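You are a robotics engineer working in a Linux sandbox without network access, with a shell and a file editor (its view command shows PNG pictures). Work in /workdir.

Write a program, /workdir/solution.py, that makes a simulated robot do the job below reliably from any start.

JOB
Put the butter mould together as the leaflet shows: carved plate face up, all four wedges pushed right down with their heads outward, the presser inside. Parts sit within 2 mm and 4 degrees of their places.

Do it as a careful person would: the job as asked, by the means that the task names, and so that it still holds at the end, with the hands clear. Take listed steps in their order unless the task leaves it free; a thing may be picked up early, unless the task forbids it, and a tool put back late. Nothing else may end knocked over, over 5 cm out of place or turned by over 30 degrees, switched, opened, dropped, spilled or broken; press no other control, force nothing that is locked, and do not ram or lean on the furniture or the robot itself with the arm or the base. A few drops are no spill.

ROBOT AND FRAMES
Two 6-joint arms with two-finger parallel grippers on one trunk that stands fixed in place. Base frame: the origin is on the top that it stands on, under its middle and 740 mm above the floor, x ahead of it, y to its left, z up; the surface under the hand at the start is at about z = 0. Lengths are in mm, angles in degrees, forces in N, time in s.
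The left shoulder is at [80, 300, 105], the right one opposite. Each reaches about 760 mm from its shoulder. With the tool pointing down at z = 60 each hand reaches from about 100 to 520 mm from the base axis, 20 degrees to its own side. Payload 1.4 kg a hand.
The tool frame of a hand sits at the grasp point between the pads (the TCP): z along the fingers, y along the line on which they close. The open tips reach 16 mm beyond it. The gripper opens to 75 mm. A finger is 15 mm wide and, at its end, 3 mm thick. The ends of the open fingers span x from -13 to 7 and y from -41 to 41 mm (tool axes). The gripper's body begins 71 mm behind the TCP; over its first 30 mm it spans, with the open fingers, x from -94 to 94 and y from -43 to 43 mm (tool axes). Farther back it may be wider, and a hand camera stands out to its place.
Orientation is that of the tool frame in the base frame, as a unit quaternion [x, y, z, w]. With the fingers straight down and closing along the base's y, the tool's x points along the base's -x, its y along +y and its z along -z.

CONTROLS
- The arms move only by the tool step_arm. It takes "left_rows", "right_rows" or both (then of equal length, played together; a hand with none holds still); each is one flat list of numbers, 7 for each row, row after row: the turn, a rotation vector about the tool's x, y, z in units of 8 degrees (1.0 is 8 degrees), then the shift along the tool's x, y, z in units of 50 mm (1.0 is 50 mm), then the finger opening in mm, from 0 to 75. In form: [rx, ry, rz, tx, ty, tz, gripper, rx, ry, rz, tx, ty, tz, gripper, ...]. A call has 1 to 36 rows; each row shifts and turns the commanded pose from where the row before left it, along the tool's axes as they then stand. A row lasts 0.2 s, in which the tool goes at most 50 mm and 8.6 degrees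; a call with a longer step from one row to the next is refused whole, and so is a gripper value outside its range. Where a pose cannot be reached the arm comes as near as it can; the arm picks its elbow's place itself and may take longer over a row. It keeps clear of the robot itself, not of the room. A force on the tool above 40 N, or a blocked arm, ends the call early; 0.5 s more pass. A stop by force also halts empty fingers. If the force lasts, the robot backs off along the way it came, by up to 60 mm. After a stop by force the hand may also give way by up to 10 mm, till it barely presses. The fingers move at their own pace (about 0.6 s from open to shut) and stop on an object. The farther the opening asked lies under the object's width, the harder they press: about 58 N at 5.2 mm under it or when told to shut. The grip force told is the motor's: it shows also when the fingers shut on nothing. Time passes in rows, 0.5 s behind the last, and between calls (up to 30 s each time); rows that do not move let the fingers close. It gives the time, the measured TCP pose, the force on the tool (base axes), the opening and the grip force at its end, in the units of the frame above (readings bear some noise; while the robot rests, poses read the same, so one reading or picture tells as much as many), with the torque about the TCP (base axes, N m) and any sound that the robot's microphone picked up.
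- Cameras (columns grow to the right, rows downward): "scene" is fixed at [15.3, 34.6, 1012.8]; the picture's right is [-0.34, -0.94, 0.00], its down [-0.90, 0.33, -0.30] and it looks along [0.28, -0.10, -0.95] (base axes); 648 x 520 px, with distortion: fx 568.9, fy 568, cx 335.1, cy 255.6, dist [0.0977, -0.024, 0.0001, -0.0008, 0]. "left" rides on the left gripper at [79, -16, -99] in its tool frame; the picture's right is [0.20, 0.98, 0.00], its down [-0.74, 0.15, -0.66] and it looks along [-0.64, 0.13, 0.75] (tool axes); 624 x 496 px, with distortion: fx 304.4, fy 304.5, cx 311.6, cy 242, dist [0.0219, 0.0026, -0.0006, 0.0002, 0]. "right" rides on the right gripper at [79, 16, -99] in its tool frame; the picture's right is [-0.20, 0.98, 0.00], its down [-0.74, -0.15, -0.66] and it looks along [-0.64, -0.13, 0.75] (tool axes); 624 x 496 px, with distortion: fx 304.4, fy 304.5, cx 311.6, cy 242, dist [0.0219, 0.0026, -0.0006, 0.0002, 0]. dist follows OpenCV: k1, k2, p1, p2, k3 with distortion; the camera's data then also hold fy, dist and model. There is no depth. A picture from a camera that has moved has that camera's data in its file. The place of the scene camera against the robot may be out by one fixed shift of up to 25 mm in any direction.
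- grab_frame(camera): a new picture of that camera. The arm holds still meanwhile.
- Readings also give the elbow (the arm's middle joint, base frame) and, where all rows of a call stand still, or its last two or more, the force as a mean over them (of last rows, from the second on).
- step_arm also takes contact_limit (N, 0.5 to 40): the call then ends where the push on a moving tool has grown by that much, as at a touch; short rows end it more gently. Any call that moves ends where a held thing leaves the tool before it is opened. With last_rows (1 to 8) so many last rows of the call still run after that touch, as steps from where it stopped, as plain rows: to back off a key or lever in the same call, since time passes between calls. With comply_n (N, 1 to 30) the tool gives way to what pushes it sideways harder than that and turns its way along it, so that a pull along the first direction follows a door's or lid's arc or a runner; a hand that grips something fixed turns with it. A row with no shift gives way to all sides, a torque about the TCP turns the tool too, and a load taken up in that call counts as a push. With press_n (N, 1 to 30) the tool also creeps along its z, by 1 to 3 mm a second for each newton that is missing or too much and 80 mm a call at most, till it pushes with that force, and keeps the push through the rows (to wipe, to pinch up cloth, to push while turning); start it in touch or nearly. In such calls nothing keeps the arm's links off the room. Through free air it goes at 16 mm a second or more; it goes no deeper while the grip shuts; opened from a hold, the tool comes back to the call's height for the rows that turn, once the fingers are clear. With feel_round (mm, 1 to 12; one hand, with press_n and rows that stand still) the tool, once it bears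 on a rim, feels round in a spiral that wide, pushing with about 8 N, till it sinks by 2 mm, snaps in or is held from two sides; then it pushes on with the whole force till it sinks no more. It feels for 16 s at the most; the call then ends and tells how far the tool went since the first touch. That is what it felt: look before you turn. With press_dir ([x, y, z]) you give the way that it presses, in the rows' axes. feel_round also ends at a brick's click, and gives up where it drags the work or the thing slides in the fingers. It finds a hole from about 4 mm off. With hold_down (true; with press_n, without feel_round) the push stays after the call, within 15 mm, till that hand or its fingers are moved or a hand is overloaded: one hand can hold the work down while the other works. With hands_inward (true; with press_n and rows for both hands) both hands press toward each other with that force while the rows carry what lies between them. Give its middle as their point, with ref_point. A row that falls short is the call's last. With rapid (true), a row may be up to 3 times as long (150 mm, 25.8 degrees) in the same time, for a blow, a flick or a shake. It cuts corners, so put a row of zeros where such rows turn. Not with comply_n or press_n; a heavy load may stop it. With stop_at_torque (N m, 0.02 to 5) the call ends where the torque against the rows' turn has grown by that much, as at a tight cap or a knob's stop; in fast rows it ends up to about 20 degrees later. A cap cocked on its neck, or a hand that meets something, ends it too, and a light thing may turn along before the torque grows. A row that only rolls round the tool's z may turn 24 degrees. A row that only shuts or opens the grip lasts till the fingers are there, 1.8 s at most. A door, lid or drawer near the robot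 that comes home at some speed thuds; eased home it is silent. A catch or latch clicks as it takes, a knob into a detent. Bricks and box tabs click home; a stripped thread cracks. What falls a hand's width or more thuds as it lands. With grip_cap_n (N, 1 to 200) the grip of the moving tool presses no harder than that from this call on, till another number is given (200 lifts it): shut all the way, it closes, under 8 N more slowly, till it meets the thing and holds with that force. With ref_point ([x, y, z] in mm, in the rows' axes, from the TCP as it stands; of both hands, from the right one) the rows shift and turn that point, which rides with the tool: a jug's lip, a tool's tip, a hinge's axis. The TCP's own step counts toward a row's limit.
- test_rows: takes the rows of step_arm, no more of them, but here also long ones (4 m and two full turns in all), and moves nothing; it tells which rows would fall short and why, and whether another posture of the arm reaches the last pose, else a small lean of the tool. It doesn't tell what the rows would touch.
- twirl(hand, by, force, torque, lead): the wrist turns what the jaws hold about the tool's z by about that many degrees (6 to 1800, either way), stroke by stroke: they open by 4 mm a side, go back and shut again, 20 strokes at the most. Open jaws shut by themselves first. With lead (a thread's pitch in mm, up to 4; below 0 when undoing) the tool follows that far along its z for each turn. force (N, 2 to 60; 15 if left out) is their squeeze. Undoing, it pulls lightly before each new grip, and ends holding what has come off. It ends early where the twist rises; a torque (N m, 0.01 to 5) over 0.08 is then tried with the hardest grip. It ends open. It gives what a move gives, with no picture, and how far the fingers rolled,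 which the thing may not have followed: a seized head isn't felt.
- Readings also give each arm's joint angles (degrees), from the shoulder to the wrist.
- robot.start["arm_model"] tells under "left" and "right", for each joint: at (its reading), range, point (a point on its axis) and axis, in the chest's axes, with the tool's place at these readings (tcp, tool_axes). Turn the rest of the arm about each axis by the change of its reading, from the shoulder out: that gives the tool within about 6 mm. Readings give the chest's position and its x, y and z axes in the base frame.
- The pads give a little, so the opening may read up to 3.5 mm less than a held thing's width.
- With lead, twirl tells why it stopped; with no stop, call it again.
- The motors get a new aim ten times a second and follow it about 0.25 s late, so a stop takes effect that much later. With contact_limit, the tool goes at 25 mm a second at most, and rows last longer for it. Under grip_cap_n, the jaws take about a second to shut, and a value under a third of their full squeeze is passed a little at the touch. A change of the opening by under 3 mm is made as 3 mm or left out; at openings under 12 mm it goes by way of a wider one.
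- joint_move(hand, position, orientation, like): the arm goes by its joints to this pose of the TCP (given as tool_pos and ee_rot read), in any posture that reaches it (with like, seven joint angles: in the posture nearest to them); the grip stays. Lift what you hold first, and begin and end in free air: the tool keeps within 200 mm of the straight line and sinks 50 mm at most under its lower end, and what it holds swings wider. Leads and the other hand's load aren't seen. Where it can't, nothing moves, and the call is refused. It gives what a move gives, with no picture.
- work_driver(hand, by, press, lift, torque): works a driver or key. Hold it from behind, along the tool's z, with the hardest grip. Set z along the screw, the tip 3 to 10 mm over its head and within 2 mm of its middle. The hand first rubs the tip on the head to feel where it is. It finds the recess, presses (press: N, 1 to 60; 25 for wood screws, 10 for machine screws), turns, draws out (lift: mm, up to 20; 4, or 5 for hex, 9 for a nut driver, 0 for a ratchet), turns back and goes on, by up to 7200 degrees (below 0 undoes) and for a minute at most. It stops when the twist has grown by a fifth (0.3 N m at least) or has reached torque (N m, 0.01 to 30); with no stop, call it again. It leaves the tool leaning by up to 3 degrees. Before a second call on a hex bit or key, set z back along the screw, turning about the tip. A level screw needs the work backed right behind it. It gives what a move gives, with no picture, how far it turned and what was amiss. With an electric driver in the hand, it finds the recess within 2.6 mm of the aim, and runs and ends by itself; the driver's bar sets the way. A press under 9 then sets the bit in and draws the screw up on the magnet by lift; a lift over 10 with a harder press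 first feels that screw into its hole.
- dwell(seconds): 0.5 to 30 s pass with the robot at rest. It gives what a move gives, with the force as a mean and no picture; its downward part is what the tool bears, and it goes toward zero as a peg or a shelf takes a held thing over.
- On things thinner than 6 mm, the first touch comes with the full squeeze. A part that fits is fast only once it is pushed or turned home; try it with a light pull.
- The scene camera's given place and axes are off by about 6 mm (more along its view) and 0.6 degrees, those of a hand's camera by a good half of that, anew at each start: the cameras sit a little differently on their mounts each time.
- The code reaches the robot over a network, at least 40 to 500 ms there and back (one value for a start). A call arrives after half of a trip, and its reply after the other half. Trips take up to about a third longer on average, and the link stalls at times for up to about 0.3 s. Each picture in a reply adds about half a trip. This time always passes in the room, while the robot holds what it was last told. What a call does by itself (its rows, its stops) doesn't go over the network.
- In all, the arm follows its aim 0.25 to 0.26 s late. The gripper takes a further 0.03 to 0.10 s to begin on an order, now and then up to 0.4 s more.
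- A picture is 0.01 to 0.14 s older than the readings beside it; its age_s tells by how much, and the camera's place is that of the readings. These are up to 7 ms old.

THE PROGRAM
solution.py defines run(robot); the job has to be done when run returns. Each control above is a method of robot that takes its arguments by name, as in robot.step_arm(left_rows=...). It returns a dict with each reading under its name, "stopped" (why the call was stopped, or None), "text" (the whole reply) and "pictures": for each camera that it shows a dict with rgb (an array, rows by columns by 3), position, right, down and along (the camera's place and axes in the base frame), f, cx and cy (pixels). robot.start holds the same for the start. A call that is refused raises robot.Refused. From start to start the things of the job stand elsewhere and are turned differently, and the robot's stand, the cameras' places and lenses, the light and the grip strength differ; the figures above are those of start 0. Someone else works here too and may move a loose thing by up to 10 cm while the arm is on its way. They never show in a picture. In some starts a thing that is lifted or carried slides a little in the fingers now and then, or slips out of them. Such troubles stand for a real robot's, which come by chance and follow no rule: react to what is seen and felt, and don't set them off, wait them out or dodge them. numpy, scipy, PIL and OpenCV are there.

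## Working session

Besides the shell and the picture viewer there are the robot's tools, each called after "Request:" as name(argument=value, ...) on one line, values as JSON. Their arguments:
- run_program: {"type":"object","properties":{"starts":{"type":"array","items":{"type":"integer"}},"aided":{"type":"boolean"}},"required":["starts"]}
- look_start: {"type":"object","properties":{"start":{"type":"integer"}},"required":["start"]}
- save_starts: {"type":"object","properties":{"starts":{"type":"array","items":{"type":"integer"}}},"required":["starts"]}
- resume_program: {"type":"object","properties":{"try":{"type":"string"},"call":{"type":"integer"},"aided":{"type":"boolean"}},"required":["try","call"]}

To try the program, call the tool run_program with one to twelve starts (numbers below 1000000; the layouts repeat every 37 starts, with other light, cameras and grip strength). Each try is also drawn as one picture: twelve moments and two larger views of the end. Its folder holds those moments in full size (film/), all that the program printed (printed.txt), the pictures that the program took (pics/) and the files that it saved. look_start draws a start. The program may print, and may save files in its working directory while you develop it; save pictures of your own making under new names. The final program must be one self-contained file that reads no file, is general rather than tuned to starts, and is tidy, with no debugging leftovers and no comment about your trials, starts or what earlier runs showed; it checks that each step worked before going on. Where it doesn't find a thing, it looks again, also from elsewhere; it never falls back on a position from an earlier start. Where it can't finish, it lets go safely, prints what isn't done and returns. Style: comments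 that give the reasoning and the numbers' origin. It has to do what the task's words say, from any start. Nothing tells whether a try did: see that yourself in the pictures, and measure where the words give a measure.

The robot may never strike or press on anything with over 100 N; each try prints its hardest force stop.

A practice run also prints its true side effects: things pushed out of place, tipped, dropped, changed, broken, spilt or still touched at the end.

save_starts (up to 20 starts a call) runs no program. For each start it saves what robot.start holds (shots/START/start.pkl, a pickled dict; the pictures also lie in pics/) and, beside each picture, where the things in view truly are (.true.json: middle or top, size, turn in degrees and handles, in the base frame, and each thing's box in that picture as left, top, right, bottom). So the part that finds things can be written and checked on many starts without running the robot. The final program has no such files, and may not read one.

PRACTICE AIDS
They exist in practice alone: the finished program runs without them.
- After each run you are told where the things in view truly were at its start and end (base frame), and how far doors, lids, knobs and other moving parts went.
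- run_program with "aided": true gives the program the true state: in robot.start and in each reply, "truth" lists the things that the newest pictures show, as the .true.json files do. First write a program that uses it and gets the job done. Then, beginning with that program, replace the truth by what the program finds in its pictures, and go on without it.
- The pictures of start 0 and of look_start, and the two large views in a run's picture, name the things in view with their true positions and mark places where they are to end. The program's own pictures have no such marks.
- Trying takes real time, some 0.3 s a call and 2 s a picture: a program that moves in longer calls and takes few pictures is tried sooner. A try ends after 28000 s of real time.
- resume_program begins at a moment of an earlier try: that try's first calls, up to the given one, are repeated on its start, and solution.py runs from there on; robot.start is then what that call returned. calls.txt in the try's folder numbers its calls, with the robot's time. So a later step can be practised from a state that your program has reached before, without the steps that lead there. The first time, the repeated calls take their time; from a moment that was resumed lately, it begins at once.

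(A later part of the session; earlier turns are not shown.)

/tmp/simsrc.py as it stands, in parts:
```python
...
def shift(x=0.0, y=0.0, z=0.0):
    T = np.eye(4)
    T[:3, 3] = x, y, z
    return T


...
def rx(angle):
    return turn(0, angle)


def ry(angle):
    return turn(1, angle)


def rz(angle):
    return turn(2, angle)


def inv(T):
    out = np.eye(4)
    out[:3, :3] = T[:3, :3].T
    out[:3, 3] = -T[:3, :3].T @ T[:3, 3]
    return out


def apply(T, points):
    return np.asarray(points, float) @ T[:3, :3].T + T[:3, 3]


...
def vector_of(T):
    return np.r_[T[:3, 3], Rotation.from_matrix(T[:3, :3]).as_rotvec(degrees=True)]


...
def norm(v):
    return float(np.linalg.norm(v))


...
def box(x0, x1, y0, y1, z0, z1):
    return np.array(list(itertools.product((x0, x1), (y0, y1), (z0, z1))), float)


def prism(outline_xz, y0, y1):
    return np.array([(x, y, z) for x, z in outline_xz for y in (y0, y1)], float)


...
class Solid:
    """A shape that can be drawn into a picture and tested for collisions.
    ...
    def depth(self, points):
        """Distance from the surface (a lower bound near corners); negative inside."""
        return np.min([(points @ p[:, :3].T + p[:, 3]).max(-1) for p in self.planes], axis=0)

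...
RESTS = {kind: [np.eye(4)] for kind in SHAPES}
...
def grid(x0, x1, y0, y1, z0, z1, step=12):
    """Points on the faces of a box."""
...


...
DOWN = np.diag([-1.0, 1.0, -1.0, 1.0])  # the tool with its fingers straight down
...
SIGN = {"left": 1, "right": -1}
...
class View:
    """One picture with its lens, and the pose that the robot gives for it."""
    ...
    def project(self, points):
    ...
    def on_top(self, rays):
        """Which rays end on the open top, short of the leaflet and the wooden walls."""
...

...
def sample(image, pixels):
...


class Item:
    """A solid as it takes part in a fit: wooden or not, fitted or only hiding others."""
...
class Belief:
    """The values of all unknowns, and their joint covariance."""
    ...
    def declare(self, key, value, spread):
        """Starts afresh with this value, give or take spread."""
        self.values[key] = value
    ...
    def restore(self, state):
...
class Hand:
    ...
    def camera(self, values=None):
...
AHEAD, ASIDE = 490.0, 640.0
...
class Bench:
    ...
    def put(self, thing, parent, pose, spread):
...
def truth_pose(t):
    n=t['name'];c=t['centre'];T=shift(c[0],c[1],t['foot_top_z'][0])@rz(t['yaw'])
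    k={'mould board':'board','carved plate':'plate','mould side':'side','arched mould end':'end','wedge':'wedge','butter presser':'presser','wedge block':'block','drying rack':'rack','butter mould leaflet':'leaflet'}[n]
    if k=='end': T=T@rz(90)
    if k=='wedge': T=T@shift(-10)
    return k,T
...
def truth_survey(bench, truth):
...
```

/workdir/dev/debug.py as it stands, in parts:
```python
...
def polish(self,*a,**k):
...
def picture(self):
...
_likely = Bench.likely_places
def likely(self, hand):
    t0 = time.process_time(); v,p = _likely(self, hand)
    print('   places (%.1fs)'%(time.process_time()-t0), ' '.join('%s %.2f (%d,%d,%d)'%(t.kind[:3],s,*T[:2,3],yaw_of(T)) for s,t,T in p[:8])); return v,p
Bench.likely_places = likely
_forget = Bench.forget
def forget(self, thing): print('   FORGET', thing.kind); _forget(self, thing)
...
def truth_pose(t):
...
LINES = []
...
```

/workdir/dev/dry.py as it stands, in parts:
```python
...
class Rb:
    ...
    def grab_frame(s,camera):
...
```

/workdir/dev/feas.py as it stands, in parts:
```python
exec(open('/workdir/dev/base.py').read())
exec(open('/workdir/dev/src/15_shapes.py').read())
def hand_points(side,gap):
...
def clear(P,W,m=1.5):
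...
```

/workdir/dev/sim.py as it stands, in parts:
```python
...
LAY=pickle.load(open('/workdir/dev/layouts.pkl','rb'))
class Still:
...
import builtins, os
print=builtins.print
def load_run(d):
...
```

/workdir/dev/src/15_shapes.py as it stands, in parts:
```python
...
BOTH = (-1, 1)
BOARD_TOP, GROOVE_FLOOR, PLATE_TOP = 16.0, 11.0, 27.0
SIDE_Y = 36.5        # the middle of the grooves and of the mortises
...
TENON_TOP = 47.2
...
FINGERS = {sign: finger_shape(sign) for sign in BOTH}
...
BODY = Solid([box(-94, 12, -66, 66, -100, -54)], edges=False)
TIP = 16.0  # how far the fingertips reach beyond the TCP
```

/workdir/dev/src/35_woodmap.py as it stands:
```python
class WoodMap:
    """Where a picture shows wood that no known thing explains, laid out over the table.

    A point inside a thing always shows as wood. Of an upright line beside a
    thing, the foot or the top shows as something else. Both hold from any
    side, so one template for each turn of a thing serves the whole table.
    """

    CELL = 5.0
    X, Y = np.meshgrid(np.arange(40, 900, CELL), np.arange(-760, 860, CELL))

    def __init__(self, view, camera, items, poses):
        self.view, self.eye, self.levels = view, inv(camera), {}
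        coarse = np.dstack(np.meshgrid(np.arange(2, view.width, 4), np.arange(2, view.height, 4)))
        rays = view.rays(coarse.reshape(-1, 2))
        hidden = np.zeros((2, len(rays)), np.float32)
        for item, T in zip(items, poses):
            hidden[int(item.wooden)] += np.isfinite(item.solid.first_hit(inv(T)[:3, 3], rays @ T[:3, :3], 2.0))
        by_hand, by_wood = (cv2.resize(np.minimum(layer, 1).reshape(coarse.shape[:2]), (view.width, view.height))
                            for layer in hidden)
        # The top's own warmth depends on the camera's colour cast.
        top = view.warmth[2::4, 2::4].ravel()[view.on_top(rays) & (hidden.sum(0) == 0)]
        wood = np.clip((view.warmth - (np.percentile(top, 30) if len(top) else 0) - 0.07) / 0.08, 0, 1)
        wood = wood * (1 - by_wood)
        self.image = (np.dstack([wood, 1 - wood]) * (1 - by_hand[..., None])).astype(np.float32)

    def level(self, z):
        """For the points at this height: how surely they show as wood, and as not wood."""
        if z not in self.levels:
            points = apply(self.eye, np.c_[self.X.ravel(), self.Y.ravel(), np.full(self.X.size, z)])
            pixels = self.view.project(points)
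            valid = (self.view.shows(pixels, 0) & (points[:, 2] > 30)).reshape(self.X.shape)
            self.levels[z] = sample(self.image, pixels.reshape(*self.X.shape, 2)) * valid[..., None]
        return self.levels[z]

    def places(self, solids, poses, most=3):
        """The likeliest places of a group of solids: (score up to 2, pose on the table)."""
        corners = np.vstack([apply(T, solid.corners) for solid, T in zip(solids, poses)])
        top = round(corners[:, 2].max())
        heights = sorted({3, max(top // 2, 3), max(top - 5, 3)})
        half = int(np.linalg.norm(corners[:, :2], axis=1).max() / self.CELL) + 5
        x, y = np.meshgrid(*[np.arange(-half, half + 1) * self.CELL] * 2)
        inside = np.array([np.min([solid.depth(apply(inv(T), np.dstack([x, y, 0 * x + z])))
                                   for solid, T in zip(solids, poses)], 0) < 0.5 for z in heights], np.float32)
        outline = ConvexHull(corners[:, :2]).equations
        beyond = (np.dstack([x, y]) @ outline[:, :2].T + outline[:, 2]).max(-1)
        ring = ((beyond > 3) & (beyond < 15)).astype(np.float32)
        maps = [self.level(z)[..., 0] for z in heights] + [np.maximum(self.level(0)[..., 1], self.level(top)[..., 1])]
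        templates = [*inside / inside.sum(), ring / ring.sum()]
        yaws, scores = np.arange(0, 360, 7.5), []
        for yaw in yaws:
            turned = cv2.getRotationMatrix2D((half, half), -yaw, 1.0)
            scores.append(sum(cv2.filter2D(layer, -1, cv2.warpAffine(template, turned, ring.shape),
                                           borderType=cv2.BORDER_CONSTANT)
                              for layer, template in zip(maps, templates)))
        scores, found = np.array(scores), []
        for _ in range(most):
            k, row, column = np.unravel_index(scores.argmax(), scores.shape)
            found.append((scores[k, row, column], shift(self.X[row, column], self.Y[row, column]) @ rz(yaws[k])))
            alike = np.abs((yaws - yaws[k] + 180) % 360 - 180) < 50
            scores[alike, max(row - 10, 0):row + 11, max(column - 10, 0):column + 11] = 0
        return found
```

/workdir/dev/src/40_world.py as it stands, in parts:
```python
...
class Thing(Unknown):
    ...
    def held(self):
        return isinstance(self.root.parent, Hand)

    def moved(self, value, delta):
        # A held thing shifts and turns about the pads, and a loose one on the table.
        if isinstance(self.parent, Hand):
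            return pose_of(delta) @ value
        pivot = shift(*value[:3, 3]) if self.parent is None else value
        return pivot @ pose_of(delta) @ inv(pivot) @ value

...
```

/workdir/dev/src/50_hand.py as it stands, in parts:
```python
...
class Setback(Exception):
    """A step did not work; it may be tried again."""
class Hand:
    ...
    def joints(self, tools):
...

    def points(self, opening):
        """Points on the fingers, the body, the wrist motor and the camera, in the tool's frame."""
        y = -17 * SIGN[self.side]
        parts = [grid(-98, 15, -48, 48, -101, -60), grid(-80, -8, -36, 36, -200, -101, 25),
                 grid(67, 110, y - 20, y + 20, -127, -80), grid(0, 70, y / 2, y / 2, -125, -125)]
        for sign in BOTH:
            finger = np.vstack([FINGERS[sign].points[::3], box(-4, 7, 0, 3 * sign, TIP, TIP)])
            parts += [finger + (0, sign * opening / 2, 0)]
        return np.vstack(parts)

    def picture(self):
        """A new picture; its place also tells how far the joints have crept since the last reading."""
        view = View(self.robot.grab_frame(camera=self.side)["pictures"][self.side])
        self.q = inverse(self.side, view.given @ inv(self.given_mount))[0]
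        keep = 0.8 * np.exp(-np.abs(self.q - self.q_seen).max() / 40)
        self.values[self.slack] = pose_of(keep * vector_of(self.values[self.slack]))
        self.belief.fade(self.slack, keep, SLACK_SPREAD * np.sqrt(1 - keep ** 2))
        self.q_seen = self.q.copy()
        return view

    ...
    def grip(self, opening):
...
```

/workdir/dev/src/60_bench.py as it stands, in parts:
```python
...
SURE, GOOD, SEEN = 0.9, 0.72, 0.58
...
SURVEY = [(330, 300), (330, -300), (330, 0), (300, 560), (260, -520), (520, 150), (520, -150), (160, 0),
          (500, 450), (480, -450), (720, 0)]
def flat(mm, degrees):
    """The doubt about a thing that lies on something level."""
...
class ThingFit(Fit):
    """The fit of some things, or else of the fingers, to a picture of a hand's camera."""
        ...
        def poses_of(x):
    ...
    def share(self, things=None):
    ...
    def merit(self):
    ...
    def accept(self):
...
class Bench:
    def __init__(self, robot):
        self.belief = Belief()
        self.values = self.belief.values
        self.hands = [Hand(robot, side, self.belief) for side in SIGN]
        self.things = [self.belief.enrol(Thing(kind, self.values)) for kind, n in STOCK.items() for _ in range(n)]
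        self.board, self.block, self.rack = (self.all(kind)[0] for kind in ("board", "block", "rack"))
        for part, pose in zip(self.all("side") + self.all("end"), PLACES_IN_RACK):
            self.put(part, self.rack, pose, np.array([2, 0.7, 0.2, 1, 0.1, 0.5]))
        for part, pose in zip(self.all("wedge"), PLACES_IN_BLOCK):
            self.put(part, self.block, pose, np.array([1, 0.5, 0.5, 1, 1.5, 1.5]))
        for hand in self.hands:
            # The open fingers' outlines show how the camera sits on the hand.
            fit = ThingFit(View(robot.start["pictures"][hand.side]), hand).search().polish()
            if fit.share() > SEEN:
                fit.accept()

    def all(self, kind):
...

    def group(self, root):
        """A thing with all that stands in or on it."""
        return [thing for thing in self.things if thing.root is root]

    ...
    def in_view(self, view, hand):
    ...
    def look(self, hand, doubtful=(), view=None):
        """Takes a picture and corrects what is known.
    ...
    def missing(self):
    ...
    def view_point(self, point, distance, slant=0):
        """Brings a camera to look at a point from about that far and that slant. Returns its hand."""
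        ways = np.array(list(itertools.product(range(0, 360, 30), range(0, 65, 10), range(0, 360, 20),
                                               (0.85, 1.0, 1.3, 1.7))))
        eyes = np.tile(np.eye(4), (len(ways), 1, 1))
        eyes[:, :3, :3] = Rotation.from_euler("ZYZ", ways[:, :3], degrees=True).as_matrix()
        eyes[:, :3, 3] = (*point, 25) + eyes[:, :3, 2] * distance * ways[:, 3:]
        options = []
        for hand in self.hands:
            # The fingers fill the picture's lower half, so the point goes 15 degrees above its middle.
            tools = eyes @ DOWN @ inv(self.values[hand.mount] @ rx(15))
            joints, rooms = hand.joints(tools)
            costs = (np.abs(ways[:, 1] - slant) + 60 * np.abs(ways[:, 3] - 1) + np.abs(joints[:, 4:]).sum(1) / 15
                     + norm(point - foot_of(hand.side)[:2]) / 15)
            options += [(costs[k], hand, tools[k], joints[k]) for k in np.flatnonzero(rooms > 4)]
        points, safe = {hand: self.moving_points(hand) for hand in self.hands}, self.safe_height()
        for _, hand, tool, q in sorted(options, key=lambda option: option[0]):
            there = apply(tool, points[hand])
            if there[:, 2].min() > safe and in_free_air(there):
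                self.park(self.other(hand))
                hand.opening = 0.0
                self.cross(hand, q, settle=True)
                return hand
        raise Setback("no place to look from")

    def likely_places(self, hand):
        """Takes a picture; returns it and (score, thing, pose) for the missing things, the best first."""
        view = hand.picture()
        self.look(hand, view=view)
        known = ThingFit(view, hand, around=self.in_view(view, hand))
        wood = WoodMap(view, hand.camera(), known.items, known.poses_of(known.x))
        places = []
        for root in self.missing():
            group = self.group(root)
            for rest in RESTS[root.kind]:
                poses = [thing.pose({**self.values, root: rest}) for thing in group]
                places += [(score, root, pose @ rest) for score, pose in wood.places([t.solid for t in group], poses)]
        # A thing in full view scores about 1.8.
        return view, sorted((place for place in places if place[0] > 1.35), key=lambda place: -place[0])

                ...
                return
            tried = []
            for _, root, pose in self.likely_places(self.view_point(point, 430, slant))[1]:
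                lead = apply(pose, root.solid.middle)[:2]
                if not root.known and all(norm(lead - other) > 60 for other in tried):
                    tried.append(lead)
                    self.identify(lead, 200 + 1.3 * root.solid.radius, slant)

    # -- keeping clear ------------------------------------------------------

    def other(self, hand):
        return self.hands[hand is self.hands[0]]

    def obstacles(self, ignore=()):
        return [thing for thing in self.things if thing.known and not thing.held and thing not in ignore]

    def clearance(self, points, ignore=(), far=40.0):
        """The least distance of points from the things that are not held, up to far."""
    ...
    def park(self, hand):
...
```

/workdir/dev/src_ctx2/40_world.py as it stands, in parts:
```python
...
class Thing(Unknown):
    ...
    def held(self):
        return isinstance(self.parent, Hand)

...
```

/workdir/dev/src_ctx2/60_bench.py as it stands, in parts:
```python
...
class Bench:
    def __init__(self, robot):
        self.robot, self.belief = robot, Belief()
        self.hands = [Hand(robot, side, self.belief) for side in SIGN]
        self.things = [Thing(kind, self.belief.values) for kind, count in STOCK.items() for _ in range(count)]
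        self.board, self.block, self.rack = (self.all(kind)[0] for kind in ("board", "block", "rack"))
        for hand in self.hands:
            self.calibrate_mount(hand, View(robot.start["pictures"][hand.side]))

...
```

View /workdir/v/m.jpg

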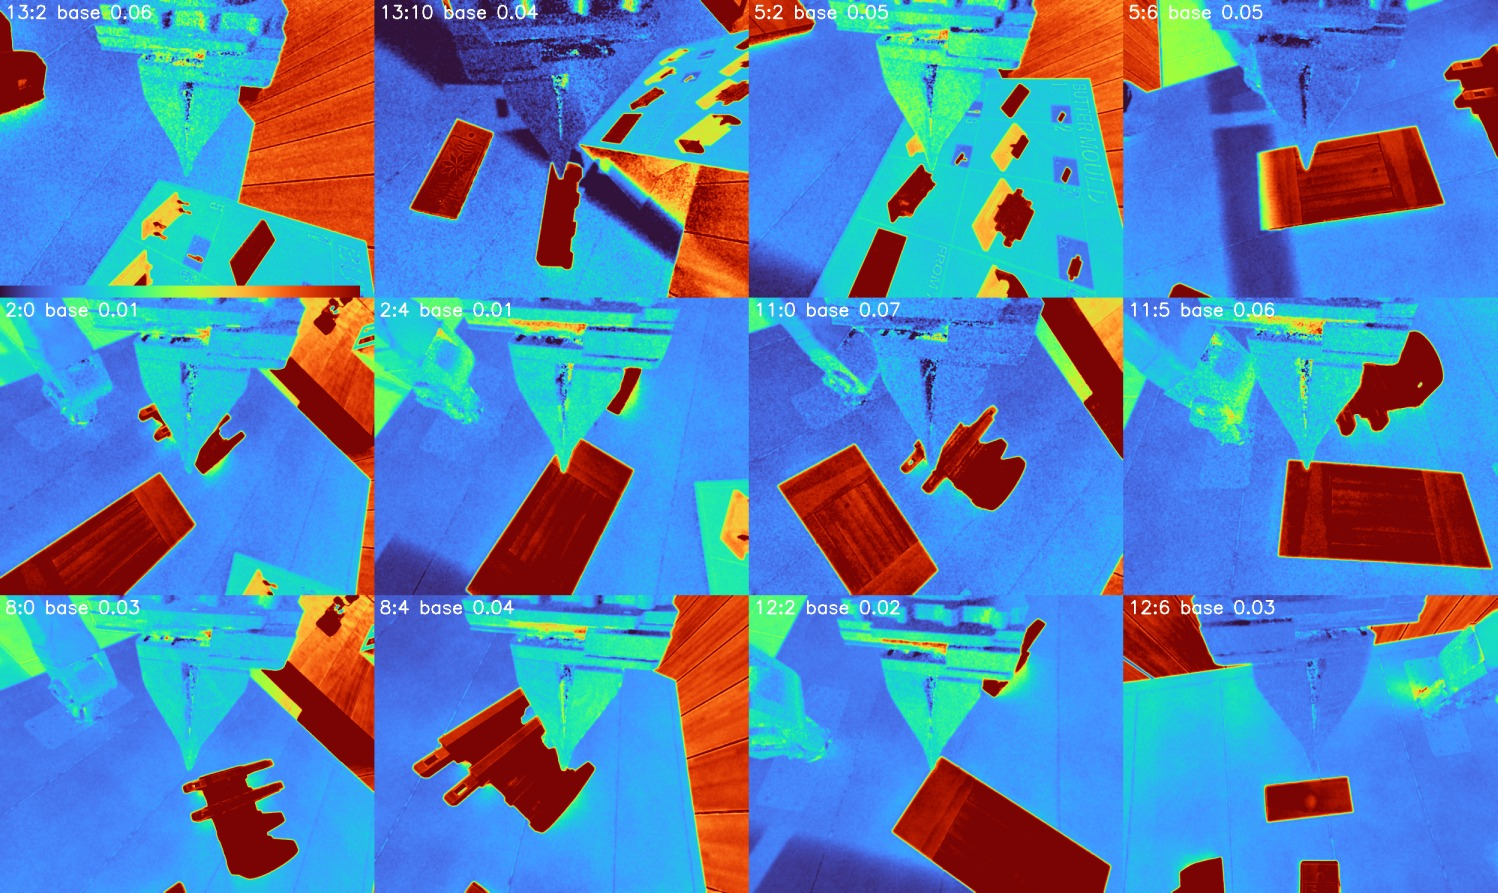

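```bash
cd /workdir/dev/src; python3 - <<'E'
def sub(f,a,b,n=1):
    s=open(f).read(); assert a in s,(f,a); open(f,'w').write(s.replace(a,b,n))
f='35_woodmap.py'
sub(f,'''    CELL = 5.0
    X, Y = np.meshgrid(np.arange(40, 900, CELL), np.arange(-760, 860, CELL))

    def __init__(self, view, camera, items, poses):
        self.view, self.eye, self.levels = view, inv(camera), {}
''','''    CELL, MARGIN = 5.0, 165.0  # the margin holds the largest template

    def __init__(self, view, camera, items, poses, low, high):
        self.view, self.eye, self.levels = view, inv(camera), {}
        self.X, self.Y = np.meshgrid(*[np.arange(a - self.MARGIN, b + self.MARGIN, self.CELL)
                                       for a, b in zip(low, high)])
        self.wanted = (self.X >= low[0]) & (self.X <= high[0]) & (self.Y >= low[1]) & (self.Y <= high[1])
''')
sub(f,'''        # The top's own warmth depends on the camera's colour cast.
        top = view.warmth[2::4, 2::4].ravel()[view.on_top(rays) & (hidden.sum(0) == 0)]
        wood = np.clip((view.warmth - (np.percentile(top, 30) if len(top) else 0) - 0.07) / 0.08, 0, 1)
        wood = wood * (1 - by_wood)
        self.image = (np.dstack([wood, 1 - wood]) * (1 - by_hand[..., None])).astype(np.float32)
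''','''        # Against the top, whatever the camera's colour cast, wood is warmer by 0.2, or by 0.1 in
        # glaring sun. The leaflet's paper, round its pictures of wood, is 0.05 warmer and much brighter.
        top = view.on_top(rays) & (hidden.sum(0) == 0)
        top |= not top.any()
        light = view.rgb.sum(-1)
        warmer = view.warmth - np.percentile(view.warmth[2::4, 2::4].ravel()[top], 35)
        paper = (warmer > 0.025) & (light > 1.35 * np.percentile(light[2::4, 2::4].ravel()[top], 35))
        wood = np.clip((warmer - 0.07) / 0.08, 0, 1) * (1 - by_wood)
        image = np.dstack([wood, (1 - wood) * (1 - 0.6 * paper)])
        self.image = (image + (0.5 - image) * by_hand[..., None]).astype(np.float32)
''')
sub(f,"as wood, and as not wood.","as wood, and as the bare top.")
sub(f,"def places(self, solids, poses, most=3)","def places(self, solids, poses, most)")
sub(f,"scores, found = np.array(scores), []","scores, found = np.array(scores) * self.wanted, []")
s=open(f).read()+'''

def looks_carved(view, pose):
    """Whether the top of a plate, at this pose in the camera's frame, shows the carving's dark lines."""
    points = apply(pose, grid(-42, 42, -22, 22, 11, 11, 2))
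    size = int(16 * view.focal[0] / norm(pose[:3, 3])) | 1
    light = view.rgb.sum(-1)
    darker = light / (cv2.morphologyEx(light, cv2.MORPH_CLOSE, np.ones((size, size))) + 1)
    return np.mean(sample(darker, view.project(points)[None]) < 0.82) > 0.12
'''
open(f,'w').write(s)
f='60_bench.py'
s=open(f).read()
a=s.index('    def likely_places('); b=s.index('    # -- keeping clear')
s=s[:a]+'''    def likely_places(self, view, hand, low=(120, -700), high=(820, 780)):
        """(score, thing, pose) for the missing things in a picture of a hand or of the scene, the best first."""
        if hand:
            self.look(hand, view=view)
            known = ThingFit(view, hand, around=self.in_view(view, hand))
            wood = WoodMap(view, hand.camera(), known.items, known.poses_of(known.x), low, high)
        else:
            # The scene camera may be out by 25 mm, so the known things get a wide berth.
            known = [thing for thing in self.things if thing.known]
            wood = WoodMap(view, view.given, [Item(thing.solid, grow=15.0) for thing in known],
                           [inv(view.given) @ thing.pose() for thing in known], low, high)
        places = []
        for root in self.missing():
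            group = self.group(root)
            for rest in RESTS[root.kind]:
                poses = [thing.pose({**self.values, root: rest}) for thing in group]
                places += [(score, root, pose @ rest)
                           for score, pose in wood.places([thing.solid for thing in group], poses, 4)]
        return sorted(places, key=lambda place: -place[0])

    def identify(self, point, size, slant):
        """Looks closely at a point and takes the missing thing that fits best there, if any does."""
        hand = self.view_point(point, 210 + 1.4 * size, slant)
        view = hand.picture()
        places = self.likely_places(view, hand, point - 70, point + 70)
        before, best, state = self.belief.state(), None, None
        for score, root, pose in places:
            if score > max(1.35, places[0][0] - 0.3):
                # Till the arm's errors are known, the place may be some centimetres off.
                self.belief.declare(root, pose, flat(40, 8))
                things = self.in_view(view, hand)
                fit = ThingFit(view, hand, [thing for thing in things if thing.root is root], things)
                fit.search(12).search(6).search(3).polish()
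                # Plate and presser have the same outline, but only the plate is carved.
                right_kind = root.kind not in ("plate", "presser") or \\
                    looks_carved(view, fit.poses_of(fit.x)[0]) == (root.kind == "plate")
                if right_kind and fit.share() > GOOD and (best is None or fit.merit() > best.merit()):
                    best, state = fit, self.belief.state()
                self.belief.restore(before)
        if best:
            self.belief.restore(state)
            best.accept()

    def search(self):
        """Finds the things whose places are not known.

        The scene camera, then the hands from here and there, give leads. A thing in
        full view scores about 1.8; a second round, from lower down, takes up weaker leads.
        """
        points = [thing.last_place for thing in self.missing() if thing.last_place is not None]
        for (slant, enough), point in itertools.product(((0, 1.6), (30, 1.42)), [None, *points, *np.array(SURVEY)]):
            if not self.missing():
                return
            if point is None:
                for hand in self.hands:
                    self.park(hand)
                places = self.likely_places(View(self.robot.grab_frame(camera="scene")["pictures"]["scene"]), None)
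            else:
                hand = self.view_point(point, 400, slant)
                places = self.likely_places(hand.picture(), hand)
            tried = []
            for score, root, pose in places:
                lead = apply(pose, root.solid.middle)[:2]
                if score > enough and not root.known and all(norm(lead - other) > 80 for other in tried) \\
                        and self.clearance(np.array([[*lead, 5]])) > 10:
                    tried.append(lead)
                    self.identify(lead, root.solid.radius, slant + 25)

'''+s[b:]
s=s.replace("        self.belief = Belief()\n        self.values = self.belief.values\n","        self.robot, self.belief = robot, Belief()\n        self.values = self.belief.values\n")
s=s.replace("(0.85, 1.0, 1.3, 1.7))))","(0.85, 1.0, 1.3, 1.7, 2.2))))")
s=s.replace("(*point, 25) + eyes","(*point, 30) + eyes")
s=s.replace("the point goes 15 degrees above","the point goes 18 degrees above").replace("self.values[hand.mount] @ rx(15)","self.values[hand.mount] @ rx(18)")
open(f,'w').write(s)
sub('35_woodmap.py',"rays @ T[:3, :3], 2.0))","rays @ T[:3, :3],\n                                                                         item.grow + 2))")
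sub('../debug.py',"def likely(self, hand):\n    t0 = time.process_time(); v,p = _likely(self, hand)","def likely(self, *a):\n    t0 = time.process_time(); p = _likely(self, *a)")
sub('../debug.py',"for s,t,T in p[:8])); return v,p","for s,t,T in p[:8])); return p")
sub('../debug.py',"_forget = ","""_carved = looks_carved
def looks_carved(view, pose):
    points = apply(pose, grid(-42, 42, -22, 22, 11, 11, 2)); size = int(16 * view.focal[0] / norm(pose[:3, 3])) | 1; light = view.rgb.sum(-1)
    darker = light / (cv2.morphologyEx(light, cv2.MORPH_CLOSE, np.ones((size, size))) + 1)
    print('   carved %.2f'%np.mean(sample(darker, view.project(points)[None]) < 0.82)); return _carved(view, pose)
_forget = """)
E
cd /workdir; cat > /tmp/f.py <<'E'
import sys; sys.path.insert(0,'/workdir/dev')
from sim import *
import builtins
for S in range(int(sys.argv[1]),40,2):
    b=Bench(Still(S)); v=View(b.robot.start['pictures']['scene']); LINES.clear()
    pl=_likely(b,v,None); P=dict(truth_pose(t) for t in LAY[S%37]); out=[]; tried=[]
    for sc,t,T in pl:
        if sc>1.5 and all(norm(T[:2,3]-o)>80 for o in tried):
            tried.append(T[:2,3]); d={k:norm(P[k][:2,3]-T[:2,3]) for k in ('board','plate','presser','block','rack') if k in P}; k=min(d,key=d.get)
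            out.append('%s%.2f%s'%(t.kind[:3],sc,('' if k==t.kind else '='+k[:3])+('' if d[k]<40 else '(%d)'%d[k]) if d[k]<90 else ' FALSE(%d,%d)'%tuple(T[:2,3])))
    builtins.print(S,' '.join(out))
E
(python3 /tmp/f.py 0 > /tmp/o0 & python3 /tmp/f.py 1 > /tmp/o1; wait); cat /tmp/o0 /tmp/o1 | sort -n
```

```text
Traceback (most recent call last):
  File "/tmp/f.py", line 6, in <module>
    pl=_likely(b,v,None); P=dict(truth_pose(t) for t in LAY[S%37]); out=[]; tried=[]
       ^^^^^^^
NameError: name '_likely' is not defined. Did you mean: 'likely'?
Traceback (most recent call last):
  File "/tmp/f.py", line 6, in <module>
    pl=_likely(b,v,None); P=dict(truth_pose(t) for t in LAY[S%37]); out=[]; tried=[]
       ^^^^^^^
NameError: name '_likely' is not defined. Did you mean: 'likely'?
```

```bash
cd /workdir; sed -i 's/pl=_likely(b,v,None)/pl=b.likely_places(v,None)/' /tmp/f.py; sed -i 's/^print=builtins.print$/pr=builtins.print/' dev/sim.py; (python3 /tmp/f.py 0 > /tmp/o0 & python3 /tmp/f.py 1 > /tmp/o1; wait); cat /tmp/o0 /tmp/o1 | sort -n | cut -c1-170
```

```text
0 boa2.00 pla1.98 rac1.98 blo1.83 pre1.78=boa(86)
1 pre2.00 pre1.99=pla blo1.99 rac1.97 FALSE(780,60) boa1.93
2 pre1.99=pla blo1.98 boa1.93 rac1.85
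3 pre1.99=pla blo1.98 rac1.96 boa1.96
4 pre1.99 rac1.97 pla1.96 pre1.95=blo boa1.68
5 pre1.99 blo1.99 pre1.97=pla rac1.97 rac1.75=boa(49)
6 blo1.99 boa1.98 rac1.97 pre1.97 pre1.95=pla
7 pre1.98=pla boa1.98 blo1.94 rac1.93
8 boa1.97 pre1.97=pla blo1.97
9 rac1.99 pre1.99=pla pre1.99 blo1.99 boa1.92
10 pre1.98=pla blo1.97 boa1.95 rac1.85
11 pre1.96 rac1.94 boa1.93 pre1.92=blo
12 pre1.99 pre1.99=pla blo1.99 rac1.98 boa1.91
13 pre1.99 pre1.99=pla blo1.96 blo1.95 FALSE(355,-555) boa1.94
14 pre1.99 pre1.98=pla boa1.98 rac1.98 blo1.97
15 pre1.99=pla pre1.99 rac1.96(43) rac1.88=boa
16 boa2.00 blo1.99 pla1.76=rac(86) pla1.71=pre
17 pla2.00 pre2.00 blo1.98 boa1.94 rac1.90
18 pre1.98=pla rac1.98 boa1.96 blo1.93
19 pre1.99=pla rac1.97 boa1.96 pre1.94=blo
20 blo2.00 boa2.00 pre1.98=pla rac1.94
21 rac1.96 pre1.96=pla boa1.92 pre1.72=boa(84) pre1.72 FALSE(265,50) pla1.68=blo blo1.65 FALSE(270,340)
22 pre2.00 rac1.99 boa1.96 pla1.68 FALSE(310,-50)
23 boa1.98 rac1.98 blo1.91 pla1.78
24 pre1.98 boa1.91 rac1.91 pla1.85=blo
25 pre1.99=pla blo1.98 boa1.97 rac1.97
26 boa1.98 rac1.97 pre1.96=pla blo1.85
27 pre1.99 blo1.99 pre1.99=pla boa1.96 rac1.92
28 pre2.00=pla boa1.98 blo1.97 rac1.94
29 pre1.99 boa1.98 rac1.95 pre1.89=pla blo1.88
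30 boa1.97 blo1.91 pre1.78=pla blo1.73=rac(75)
31 pre2.00=pla blo1.99 rac1.96 boa1.95
32 boa1.99 pre1.97=pla blo1.97 rac1.97
33 pre1.98=pla rac1.97 boa1.96 pre1.96=blo
34 pre1.93 blo1.92=boa(65) rac1.92 blo1.87=pla rac1.84=blo(70)
35 pre1.99 rac1.96 boa1.92 pre1.82=pla blo1.80
36 pre2.00 blo1.98 pla1.97 boa1.89 rac1.80
37 boa1.99 rac1.99 pre1.96=pla blo1.83 pre1.79 FALSE(425,45)
38 pre2.00 blo1.99 pla1.98 rac1.98 FALSE(760,60) boa1.97
39 pre2.00=pla blo1.98 rac1.96 boa1.91
```

```bash
cd /workdir/dev/src; cat > 70_plan.py <<'E'

# ---------------------------------------------------------------------------
# Planning: which hand takes which part, how, and to which seat
# ---------------------------------------------------------------------------


class Grip:
    """The tool's pose in a part's frame. Leaning about the closing line is what extends an arm's reach."""

    def __init__(self, pose, width, opening, cost=0.0):
        self.pose, self.width, self.opening, self.cost = pose, width, opening, cost


def from_above(point, yaws, width, opening, toward_camera=0.0, penalty=0.0):
    return [Grip(shift(*point) @ rz(yaw) @ shift(-toward_camera) @ ry(lean) @ DOWN, width, opening,
                 (lean / 20) ** 2 + penalty) for yaw in yaws for lean in range(-65, 41, 5)]


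GRIPS = {
    "plate": from_above((0, 0, TIP + 1.5), (0, 180), 56, 75),
    # Held 15 mm off its middle, a side shows its near tenon to the camera.
    "side": from_above((0, 0, 60), (0, 180), 15, 32, 15),
    "end": from_above((0, 0, 66), (0, 180), 14, 30, 5),
    "wedge": from_above((10, 0, 70), (0, 180), 7, 25) + from_above((9.8, 0, 70), (90, 270), 20, 33, penalty=1),
    "presser": from_above((0, 0, 74), range(0, 360, 15), 28, 55),
    # A leaning hand clears the wedges only near the block's end.
    "block": from_above((0, 0, 24), (0, 180), 44, 66) + from_above((0, 0, 24), (0, 180), 44, 66, 45, 1),
}
# How far a part must rise, without turning, to come free of where it stands.
LIFT = {"plate": 15, "side": 18, "end": 18, "wedge": 30, "presser": 15, "block": 15}


class Seat:
    """A place for a part, on a holder or on the table (None).

    poses: one, or two where the part fits either way round. From there, hover is
    the shift at which it is free of all else, and gate the shift just short of the
    first touch. rim is the height of the last edge that it must get past, and last
    the height at which it is let go.
    """

    def __init__(self, kind, holder, poses, hover, gate, rim=0.0, last=0.0):
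        self.kind, self.holder, self.poses, self.rim, self.last = kind, holder, poses, rim, last
        self.hover, self.gate = np.array(hover, float), np.array(gate, float)

    def frame(self):
        return self.holder.pose() if self.holder else np.eye(4)

    def way_in(self, pose):
        return [self.frame() @ shift(*step) @ pose for step in (self.hover, self.gate, (0, 0, self.last))]


def mould_seats(board):
    """The leaflet's steps in order, each with its seats."""
    def either_way(x, y, z, yaw=0):
        return [shift(x, y, z) @ rz(yaw + half) for half in (0, 180)]

    # The wedge's head comes to rest on the tenon, and its back against the end. It is
    # let go 15 mm early, because leaning fingers would meet the end's top.
    wedge_z = GROOVE_FLOOR + TENON_TOP - 37.8
    return [
        [Seat("plate", board, either_way(0, 0, BOARD_TOP), (0, 0, 18), (0, 0, 12), 5)],
        [Seat("side", board, either_way(0, y * SIDE_Y, GROOVE_FLOOR), (0, 4 * y, 22), (0, y, 9), 5) for y in BOTH],
        [Seat("end", board, either_way(x * 77, 0, BOARD_TOP, 90), (x * 50, 0, 10), (x * 45, 0, 2)) for x in BOTH],
        [Seat("wedge", board, [shift(x * 84, y * SIDE_Y, wedge_z) @ rz(90 - 90 * x)], (x * 7, 0, 46), (x * 3, 0, 42),
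              37.8, 15) for x in BOTH for y in BOTH],
        [Seat("presser", board, either_way(0, 0, PLATE_TOP), (0, 0, 73), (0, 0, 69), 54)]]


def table_seat(thing, pose):
    return Seat(thing.kind, None, [pose], (0, 0, 25), (0, 0, 8))


class Plan:
    def __init__(self, cost, hand, part, grip, seat, pose):
        self.cost, self.hand, self.part, self.grip, self.seat, self.pose = cost, hand, part, grip, seat, pose

    def tool(self, step):
        """Where the tool must be for the held part to be at its seat, moved by step in the holder's axes."""
        return self.seat.frame() @ step @ self.pose @ inv(self.part.values[self.part])

    def miss(self):
        """The part's shift and turn from its seat, in the holder's axes."""
        pose = inv(self.seat.frame()) @ self.part.pose()
        return np.r_[pose[:3, 3] - self.pose[:3, 3], vector_of(pose @ inv(self.pose))[3:]]


def grips_for(part):
    if part.held and isinstance(part.parent, Hand):
        return [Grip(inv(part.values[part]), part.parent.load_gap, min(part.parent.load_gap + 15, 75))]
    return GRIPS[part.kind]


def strain(bench, part, poses):
    """A cost for each hand and grip with the part at all these poses: high near a joint's limit."""
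    tools = np.array(poses)[..., None, :, :] @ np.array([grip.pose for grip in grips_for(part)])
    rooms = np.stack([hand.joints(tools)[1] for hand in bench.hands], -2).min(0)
    return np.where(rooms > (0.5 if part.held else 3), 12 / np.maximum(rooms, 0.5), np.inf)


def access(bench, part, poses, ignore=()):
    """The strain, but infinite where the open hand would touch something."""
    costs, grips = strain(bench, part, poses), grips_for(part)
    for h, g in zip(*np.nonzero(np.isfinite(costs))):
        points = apply(grips[g].pose, bench.hands[h].points(grips[g].opening))
        points = np.vstack([apply(pose, points) for pose in poses])
        slack = 2 if part.held else 0   # a part that is held already must go where it can
        if points[:, 2].min() < 0.5 - slack or bench.clearance(points, ignore, 3.0) < 2 - slack:
            costs[h, g] = np.inf
    return costs


def taking(bench, part):
    if part.held:
        return np.array([[0.0 if hand is part.parent else np.inf] for hand in bench.hands])
    here = part.pose()
    lifted = strain(bench, part, [shift(z=LIFT[part.kind]) @ here])
    return np.maximum(access(bench, part, [here]), lifted) + [grip.cost for grip in GRIPS[part.kind]]


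def placing(bench, part, seat):
    return np.array([access(bench, part, seat.way_in(pose), bench.group(part) + [part]) for pose in seat.poses])


def cheapest(bench, part, seat, costs):
    p, h, g = np.unravel_index(costs.argmin(), costs.shape)
    return Plan(costs[p, h, g], bench.hands[h], part, grips_for(part)[g], seat, seat.poses[p])


def free_spots(bench, thing):
    """Poses on the table, between the arms and short of the leaflet, with room for the thing."""
    rest = RESTS[thing.kind][0]
    points = np.vstack([apply(rest @ inv(thing.pose()) @ member.pose(), member.solid.points[::4])
                        for member in bench.group(thing)])
    spots = [shift(x, y) @ rz(yaw) for x in range(190, 400, 40) for y in range(-400, 401, 40)
             for yaw in range(0, 360, 15)]
    return np.array([spot @ rest for spot in spots if apply(spot, points)[:, 0].max() < AHEAD - 40
                     and bench.clearance(apply(spot, points), bench.group(thing), 30) > 25])


def detour(bench, parts, seats):
    """A move to a spot on the table from which the seats can be reached; wedges go there in their block."""
    part = parts[0]
    mover = bench.block if part.parent is bench.block else part
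    spots, take = free_spots(bench, mover), taking(bench, mover)
    if not len(spots):
        raise Setback(f"no room to set the {mover.kind} down")
    first = (strain(bench, mover, [spots, shift(z=25) @ spots]) + take).min((1, 2))
    spots, first = spots[np.isfinite(first)], first[np.isfinite(first)]
    # What comes next is judged as if the hand had let go.
    before, parent = bench.belief.state(), mover.parent
    there = spots @ inv(mover.pose()) @ part.pose()
    bench.put(mover, None, shift(z=-500), 0)
    again = strain(bench, part, [there, shift(z=LIFT[part.kind]) @ there]) + [grip.cost for grip in GRIPS[part.kind]]
    onward = np.array([(again + placing(bench, part, seat).min(0)).min((1, 2)) for seat in seats])
    mover.parent = parent
    bench.belief.restore(before)
    # Serving one seat matters most; failing that, a spot where the next grip is easy helps.
    costs = first + np.minimum(onward.min(0), 50 + again.min((1, 2)))
    costs += np.minimum(onward, 25).sum(0) * (mover is not part) + np.linalg.norm(
        spots[:, :2, 3] - mover.pose()[:2, 3], axis=1) / 200
    for spot in spots[np.argsort(costs)[:40]]:
        seat = table_seat(mover, spot)
        plan = cheapest(bench, mover, seat, take + placing(bench, mover, seat))
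        if np.isfinite(plan.cost):
            return plan
    raise Setback(f"no hand can move the {mover.kind}")


def next_plan(bench, parts, seats):
    """The next move of a step. Like parts go to whichever seats leave the easiest moves for all of them."""
    parts = [part for part in parts if part.held] or parts
    takes = [taking(bench, part) for part in parts]
    places = [placing(bench, parts[0], seat) for seat in seats]
    plans = [[cheapest(bench, part, seat, take + place) for seat, place in zip(seats, places)]
             for part, take in zip(parts, takes)]
    choices = [[row[k] for row, k in zip(plans, order)]
               for order in itertools.permutations(range(len(seats)), len(parts))]
    plan = min(min(choices, key=lambda choice: sum(min(plan.cost, 50) for plan in choice)), key=lambda plan: plan.cost)
    return plan if np.isfinite(plan.cost) else detour(bench, parts, seats)
E
python3 - <<'E'
def sub(f,a,b,n=1):
    s=open(f).read(); assert a in s,(f,a); open(f,'w').write(s.replace(a,b,n))
f='50_hand.py'
s=open(f).read()
a=s.index('    def points(self'); b=s.index('    def picture(')
s=s[:a]+'''    def points(self, opening):
        """Points on the fingers, the body, the wrist motor and the camera, in the tool's frame."""
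        return np.vstack([HAND_POINTS * (1, SIGN[self.side], 1),
                          *((FINGER_POINTS + (0, opening / 2, 0)) * (1, sign, 1) for sign in BOTH)])

'''+s[b:]
open(f,'w').write(s)
sub('15_shapes.py','''TIP = 16.0  # how far the fingertips reach beyond the TCP
''','''TIP = 16.0  # how far the fingertips reach beyond the TCP
# For keeping clear: a finger, and the left hand's body, wrist motor, camera and camera arm, 3 mm too large.
FINGER_POINTS = np.vstack([FINGERS[1].points[::3], box(-4, 7, 0, 3, TIP, TIP), grid(-62, 8, 2, 24, -62, -62)])
HAND_POINTS = np.vstack([grid(-97, 15, -46, 46, -101, -68), grid(-80, -8, -36, 36, -200, -101, 25),
                         grid(67, 110, -37, 3, -127, -80), grid(0, 70, -8, -8, -125, -125)])
''')
E
cd /workdir; cat > dev/feas2.py <<'E'
import sys; sys.path.insert(0,'/workdir/dev')
from sim import *
LEAF=Solid([prism([(-97,0),(97,0),(0,265)],-210,210)],edges=False)
def do(b,parts,seats,out,S):
    lf=[truth_pose(t)[1]@rz(90) for t in LAY[S] if 'leaf' in t['name']]
    for k in range(len(parts)+5):
        waiting=[p for p in parts if p.seat not in seats]
        if not waiting: return
        free=[s for s in seats if all(p.seat is not s for p in parts)]
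        try: p=next_plan(b,waiting,free)
        except Setback as e: out.append('FAIL(%s)'%e); break
        lean=np.degrees(np.arccos(-p.grip.pose[2,2])); kind=p.part.kind; tag=''
        if lf:
            pts=apply(p.grip.pose,p.hand.points(p.grip.opening)); 
            d=min(LEAF.depth(apply(inv(lf[0])@shift(z=h)@T,pts)).min() for T in [p.part.pose()]+p.seat.way_in(p.pose) for h in (0,60))
            if d<30: tag='!%d'%d
        out.append('%s%s%d%s%s'%(kind[:2].upper() if p.seat.holder is None else kind[0],p.hand.side[0],round(lean),'w' if kind=='wedge' and p.grip.width>10 else '',tag))
        b.put(p.part,p.seat.holder,p.pose,np.zeros(6)); p.part.seat=p.seat
    else: out.append('LOOP')
    for p,s in zip([p for p in parts if p.seat not in seats],[s for s in seats if all(p.seat is not s for p in parts)]): b.put(p,s.holder,s.poses[0],np.zeros(6)); p.seat=s
for S in eval(sys.argv[1]):
    b=Bench(Still(S)); L=list(LAY[S])
    if S==1: L.append(dict(name='drying rack',centre=[761,63,10],yaw=-86,foot_top_z=[0,20]))
    truth_survey(b,L); out=[]; home=b.block.pose(); t0=time.time()
    for seats in mould_seats(b.board): do(b,b.all(seats[0].kind),seats,out,S)
    if b.block.seat: do(b,[b.block],[table_seat(b.block,home)],out,S)
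    pr(S,' '.join(out),'%.0fs'%(time.time()-t0),flush=True)
E
export OMP_NUM_THREADS=1 OPENBLAS_NUM_THREADS=1; (python3 dev/feas2.py "range(0,37,2)" > /tmp/o0 2>&1 & python3 dev/feas2.py "range(1,37,2)" > /tmp/o1 2>&1; wait); cat /tmp/o0 /tmp/o1 | sort -n | cut -c1-170
```

```text
                                               ~~~~~~^^^^^^^^^^^^^^^^^^^^^
                                               ~~~~~~^^^^^^^^^^^^^^^^^^^^^
                                       ~~^^^^^^^^^^^^^^^^^^^^^^^^^^^^^^^^^^^^
                                       ~~^^^^^^^^^^^^^^^^^^^^^^^^^^^^^^^^^^^^
                        for member in bench.group(thing)])
                        for member in bench.group(thing)])
                  ~~~~~~~~~~^^^^^^^^^^^^^^
                  ~~~~~~~~~~^^^^^^^^^^^^^^
           ~~~~~~~~~^^^^^^^^^^^^^^^^
           ~~~~~~~~~^^^^^^^^^^^^^^^^
           ~~~~~~~~~~~~~~~^^^^^^^^^^^^^^^^^^^^^^^^^^^^^^^^^^^^^^^
           ~~~~~~~~~~~~~~~^^^^^^^^^^^^^^^^^^^^^^^^^^^^^^^^^^^^^^^
    for seats in mould_seats(b.board): do(b,b.all(seats[0].kind),seats,out,S)
    for seats in mould_seats(b.board): do(b,b.all(seats[0].kind),seats,out,S)
    points = np.vstack([apply(rest @ inv(thing.pose()) @ member.pose(), member.solid.points[::4])
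    points = np.vstack([apply(rest @ inv(thing.pose()) @ member.pose(), member.solid.points[::4])
    return _nx.concatenate(arrs, 0, dtype=dtype, casting=casting)
    return _nx.concatenate(arrs, 0, dtype=dtype, casting=casting)
    return plan if np.isfinite(plan.cost) else detour(bench, parts, seats)
    return plan if np.isfinite(plan.cost) else detour(bench, parts, seats)
    spots, take = free_spots(bench, mover), taking(bench, mover)
    spots, take = free_spots(bench, mover), taking(bench, mover)
    try: p=next_plan(b,waiting,free)
    try: p=next_plan(b,waiting,free)
  File "/tmp/simsrc.py", line 1360, in free_spots
  File "/tmp/simsrc.py", line 1360, in free_spots
  File "/tmp/simsrc.py", line 1372, in detour
  File "/tmp/simsrc.py", line 1372, in detour
  File "/tmp/simsrc.py", line 1407, in next_plan
  File "/tmp/simsrc.py", line 1407, in next_plan
  File "/workdir/dev/feas2.py", line 10, in do
  File "/workdir/dev/feas2.py", line 10, in do
  File "/workdir/dev/feas2.py", line 25, in <module>
  File "/workdir/dev/feas2.py", line 25, in <module>
0 pr5 sl15 sl30 el10 er45 wr0 wr20 wr10 wr35 pr20 2s
Traceback (most recent call last):
Traceback (most recent call last):
ValueError: need at least one array to concatenate
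ValueError: need at least one array to concatenate
2 pl10 sl5 sl5 el5 el5 wr10 wr30 wl30 wl40 pr40 3s
4 pr0 sl10 sl15 el5 er55 wr5 wr20 wr15 wr5 pr15 3s
```

```bash
cd /workdir/dev/src; cat > /workdir/dev/ed.py <<'E'
def sub(f,a,b,n=1):
    f=f if f.startswith('/') else '/workdir/dev/src/'+f
    s=open(f).read(); assert a in s,(f,a); open(f,'w').write(s.replace(a,b,n))
def between(f,a,b,new):
    f=f if f.startswith('/') else '/workdir/dev/src/'+f
    s=open(f).read(); i=s.index(a); j=s.index(b,i) if b else len(s); open(f,'w').write(s[:i]+new+s[j:])
E
cd /workdir/dev; python3 - <<'E'
from ed import *
sub('40_world.py',"return isinstance(self.root.parent, Hand)","return isinstance(self.parent, Hand)")
sub('40_world.py',"        if isinstance(self.parent, Hand):\n            return pose_of","        if self.held:\n            return pose_of")
sub('60_bench.py','''    def group(self, root):
        """A thing with all that stands in or on it."""
        return [thing for thing in self.things if thing.root is root]''','''    def group(self, head):
        """A thing with all that stands in or on it."""
        return [thing for thing in self.things if head in (thing, thing.parent)]''')
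sub('60_bench.py',"if thing.known and not thing.held and thing not in ignore]","if thing.known and not thing.root.held and thing not in ignore]")
sub('70_plan.py',"if part.held and isinstance(part.parent, Hand):","if part.held:")
sub('70_plan.py','''    if part.held:
        return np.array([[0.0''','''    if part.root.held:
        return np.array([[0.0''')
sub('70_plan.py',"bench.group(part) + [part])","bench.group(part))")
E
cd ..; export OMP_NUM_THREADS=1 OPENBLAS_NUM_THREADS=1; (python3 dev/feas2.py "range(0,37,2)" > /tmp/o0 2>&1 & python3 dev/feas2.py "range(1,37,2)" > /tmp/o1 2>&1; wait); if grep -q Traceback /tmp/o0 /tmp/o1; then tail -8 /tmp/o0 /tmp/o1; else cat /tmp/o0 /tmp/o1 | sort -n | cut -c1-170; fi
```

```text
0 pr5 sl15 sl30 el10 er45 wr0 wr20 wr10 wr35 pr20 2s
1 pl10 FAIL(no hand can move the side) FAIL(no hand can move the end) wr30 wl45w BLr0 wl25 BLr0 wl45w pl30 BLr0 11s
2 pl10 sl5 sl5 el5 el5 wr10 wr30 wl30 wl40 pr40 3s
3 pl5 sl5 sl5 el5 el5 wr30 wr35 BLr25 wl10 wl15 pr40 BLr25 4s
4 pr0 sl10 sl15 el5 er55 wr5 wr20 wr15 wr5 pr15 3s
5 pl0 sl10 sl10 el10 el5 wl30 wl20 wl35 BLl20 wl5 pl20 BLl25 4s
6 pr10 sl30 sr45 el20 ENl15 er15 wr10 wr25 BLr5 wl30 wl30 pr30 BLr5 6s
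7 pl5 sl5 sl5 el5 el10 wr30 wr30 wl45 BLr5!14 wl15 pr45 BLr5!14 5s
8 pl10 sl5 sl15 el15 el20 wr10 wr10 wr45 BLr5 wl45w pr35 BLr5 4s
9 pl5 sl5 sl5 el5 el5 wl25 wr30 wr10 wl40 pr35 3s
10 pl5 sl0 sl0 el5 el10 wr30 wr30 wl40 wl45 pr45 2s
11 pl5 sl5 sl5 el5 el5 wl45 wl45w wr50w BLr0!27 wl10 pr35 BLr0!27 5s
12 pl5 sl10 sl10 el5 el0 wl35 wl45 BLr10 wl10 wl10 pl30 BLr15 4s
13 pr5 sl5 sl5 el5 el0 wr45w wl45 wl60w BLl45 wl5 pr30 BLl45 5s
14 pr20 sl10 sl15 el5 er50 wr30 wr25 wr10 BLr10 wl10 pr20 BLr10 5s
15 pr5 sl10 sl25 el10 er55 wr20 wr0 wr5 wr25 pr15 3s
16 FAIL(no hand can move the plate) sl5 sl5 el10 el15 wr5 wr5 wr15 wr15 pr15 5s
17 pl5 sl5 sl5 el5 FAIL(no hand can move the end) wl35 wl40 BLr0 wl10 wl10 pr45 BLr0 6s
18 pr5 sl0 sl5 el10 el10 wr10 wr10 wr15 BLr5 wl5 pr15 BLr5 6s
19 pr5 sl5 sl15 el10 el15 wr5 wr5 wr15 wr15 pr15 4s
20 pl5 sl5 sl10 el5 el5 wr25 wl30 wr35 wl40 pr35 3s
21 pr5 sl10 sl15 el5 er45 wr10 wr0 wr5 wr15 pr15 4s
22 pr0 sl5 sl5 el15 el45 wr5 wr10 wr5 wr25 pr15 4s
23 pr5 sl5 sl10 el10 el10 wr10 wr10 wr20 wr25 pr15 4s
24 pr5 sl5 sl10 el10 el15 wr10 wr10 wr20 wr25 pr15 3s
25 pr5 sl10 sl15 el10 el30 wr5 wr25 wr0 wr35 pr20 3s
26 pr5 sl5 sl10 el10 el20 wr10 wr10 wr15 wr25 pr15 3s
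27 pr5 sl5 sl10 el15 el10 wr30 wr45w wr35 BLr0 wr15 pr15 BLr0 5s
28 pl5 sl5 sl5 el5 el15 wr30 wr30 BLr10 wl15 wl25 pr40 BLr10 4s
29 pr5 sl5 sl0 el10 el15 wr10 wr10 wr10 wr45w pr15 3s
30 pl40 sl15 sl40 el15 el50 wr25 wr25 wr45 BLr0 wl25 pr35 BLr0 4s
31 pr10 sl5 sl10 el5 el15 wr10 wr30 BLr0 wl10 wl10 pr25 BLr0 5s
32 pr5 sl5 sl10 el5 el35 wr10 wr10 wr20 wr45w pr20 3s
33 pr40 sl5 sl10 el0 er45 wr10 wr5 wr15 wr15 pr15 3s
34 pr5 sl5 sl10 el5 el20 wr0 wr0 wr45w BLr0!20 wr15 pr15 BLr0!20 5s
35 pr5 sl15 sl25 el10 er40 wr10 wr25 wr20 wr35 pr20 2s
36 pl5 sl5 sl5 el5 el5 wr10 wl30 wr30 wl35 pr30 3s
```

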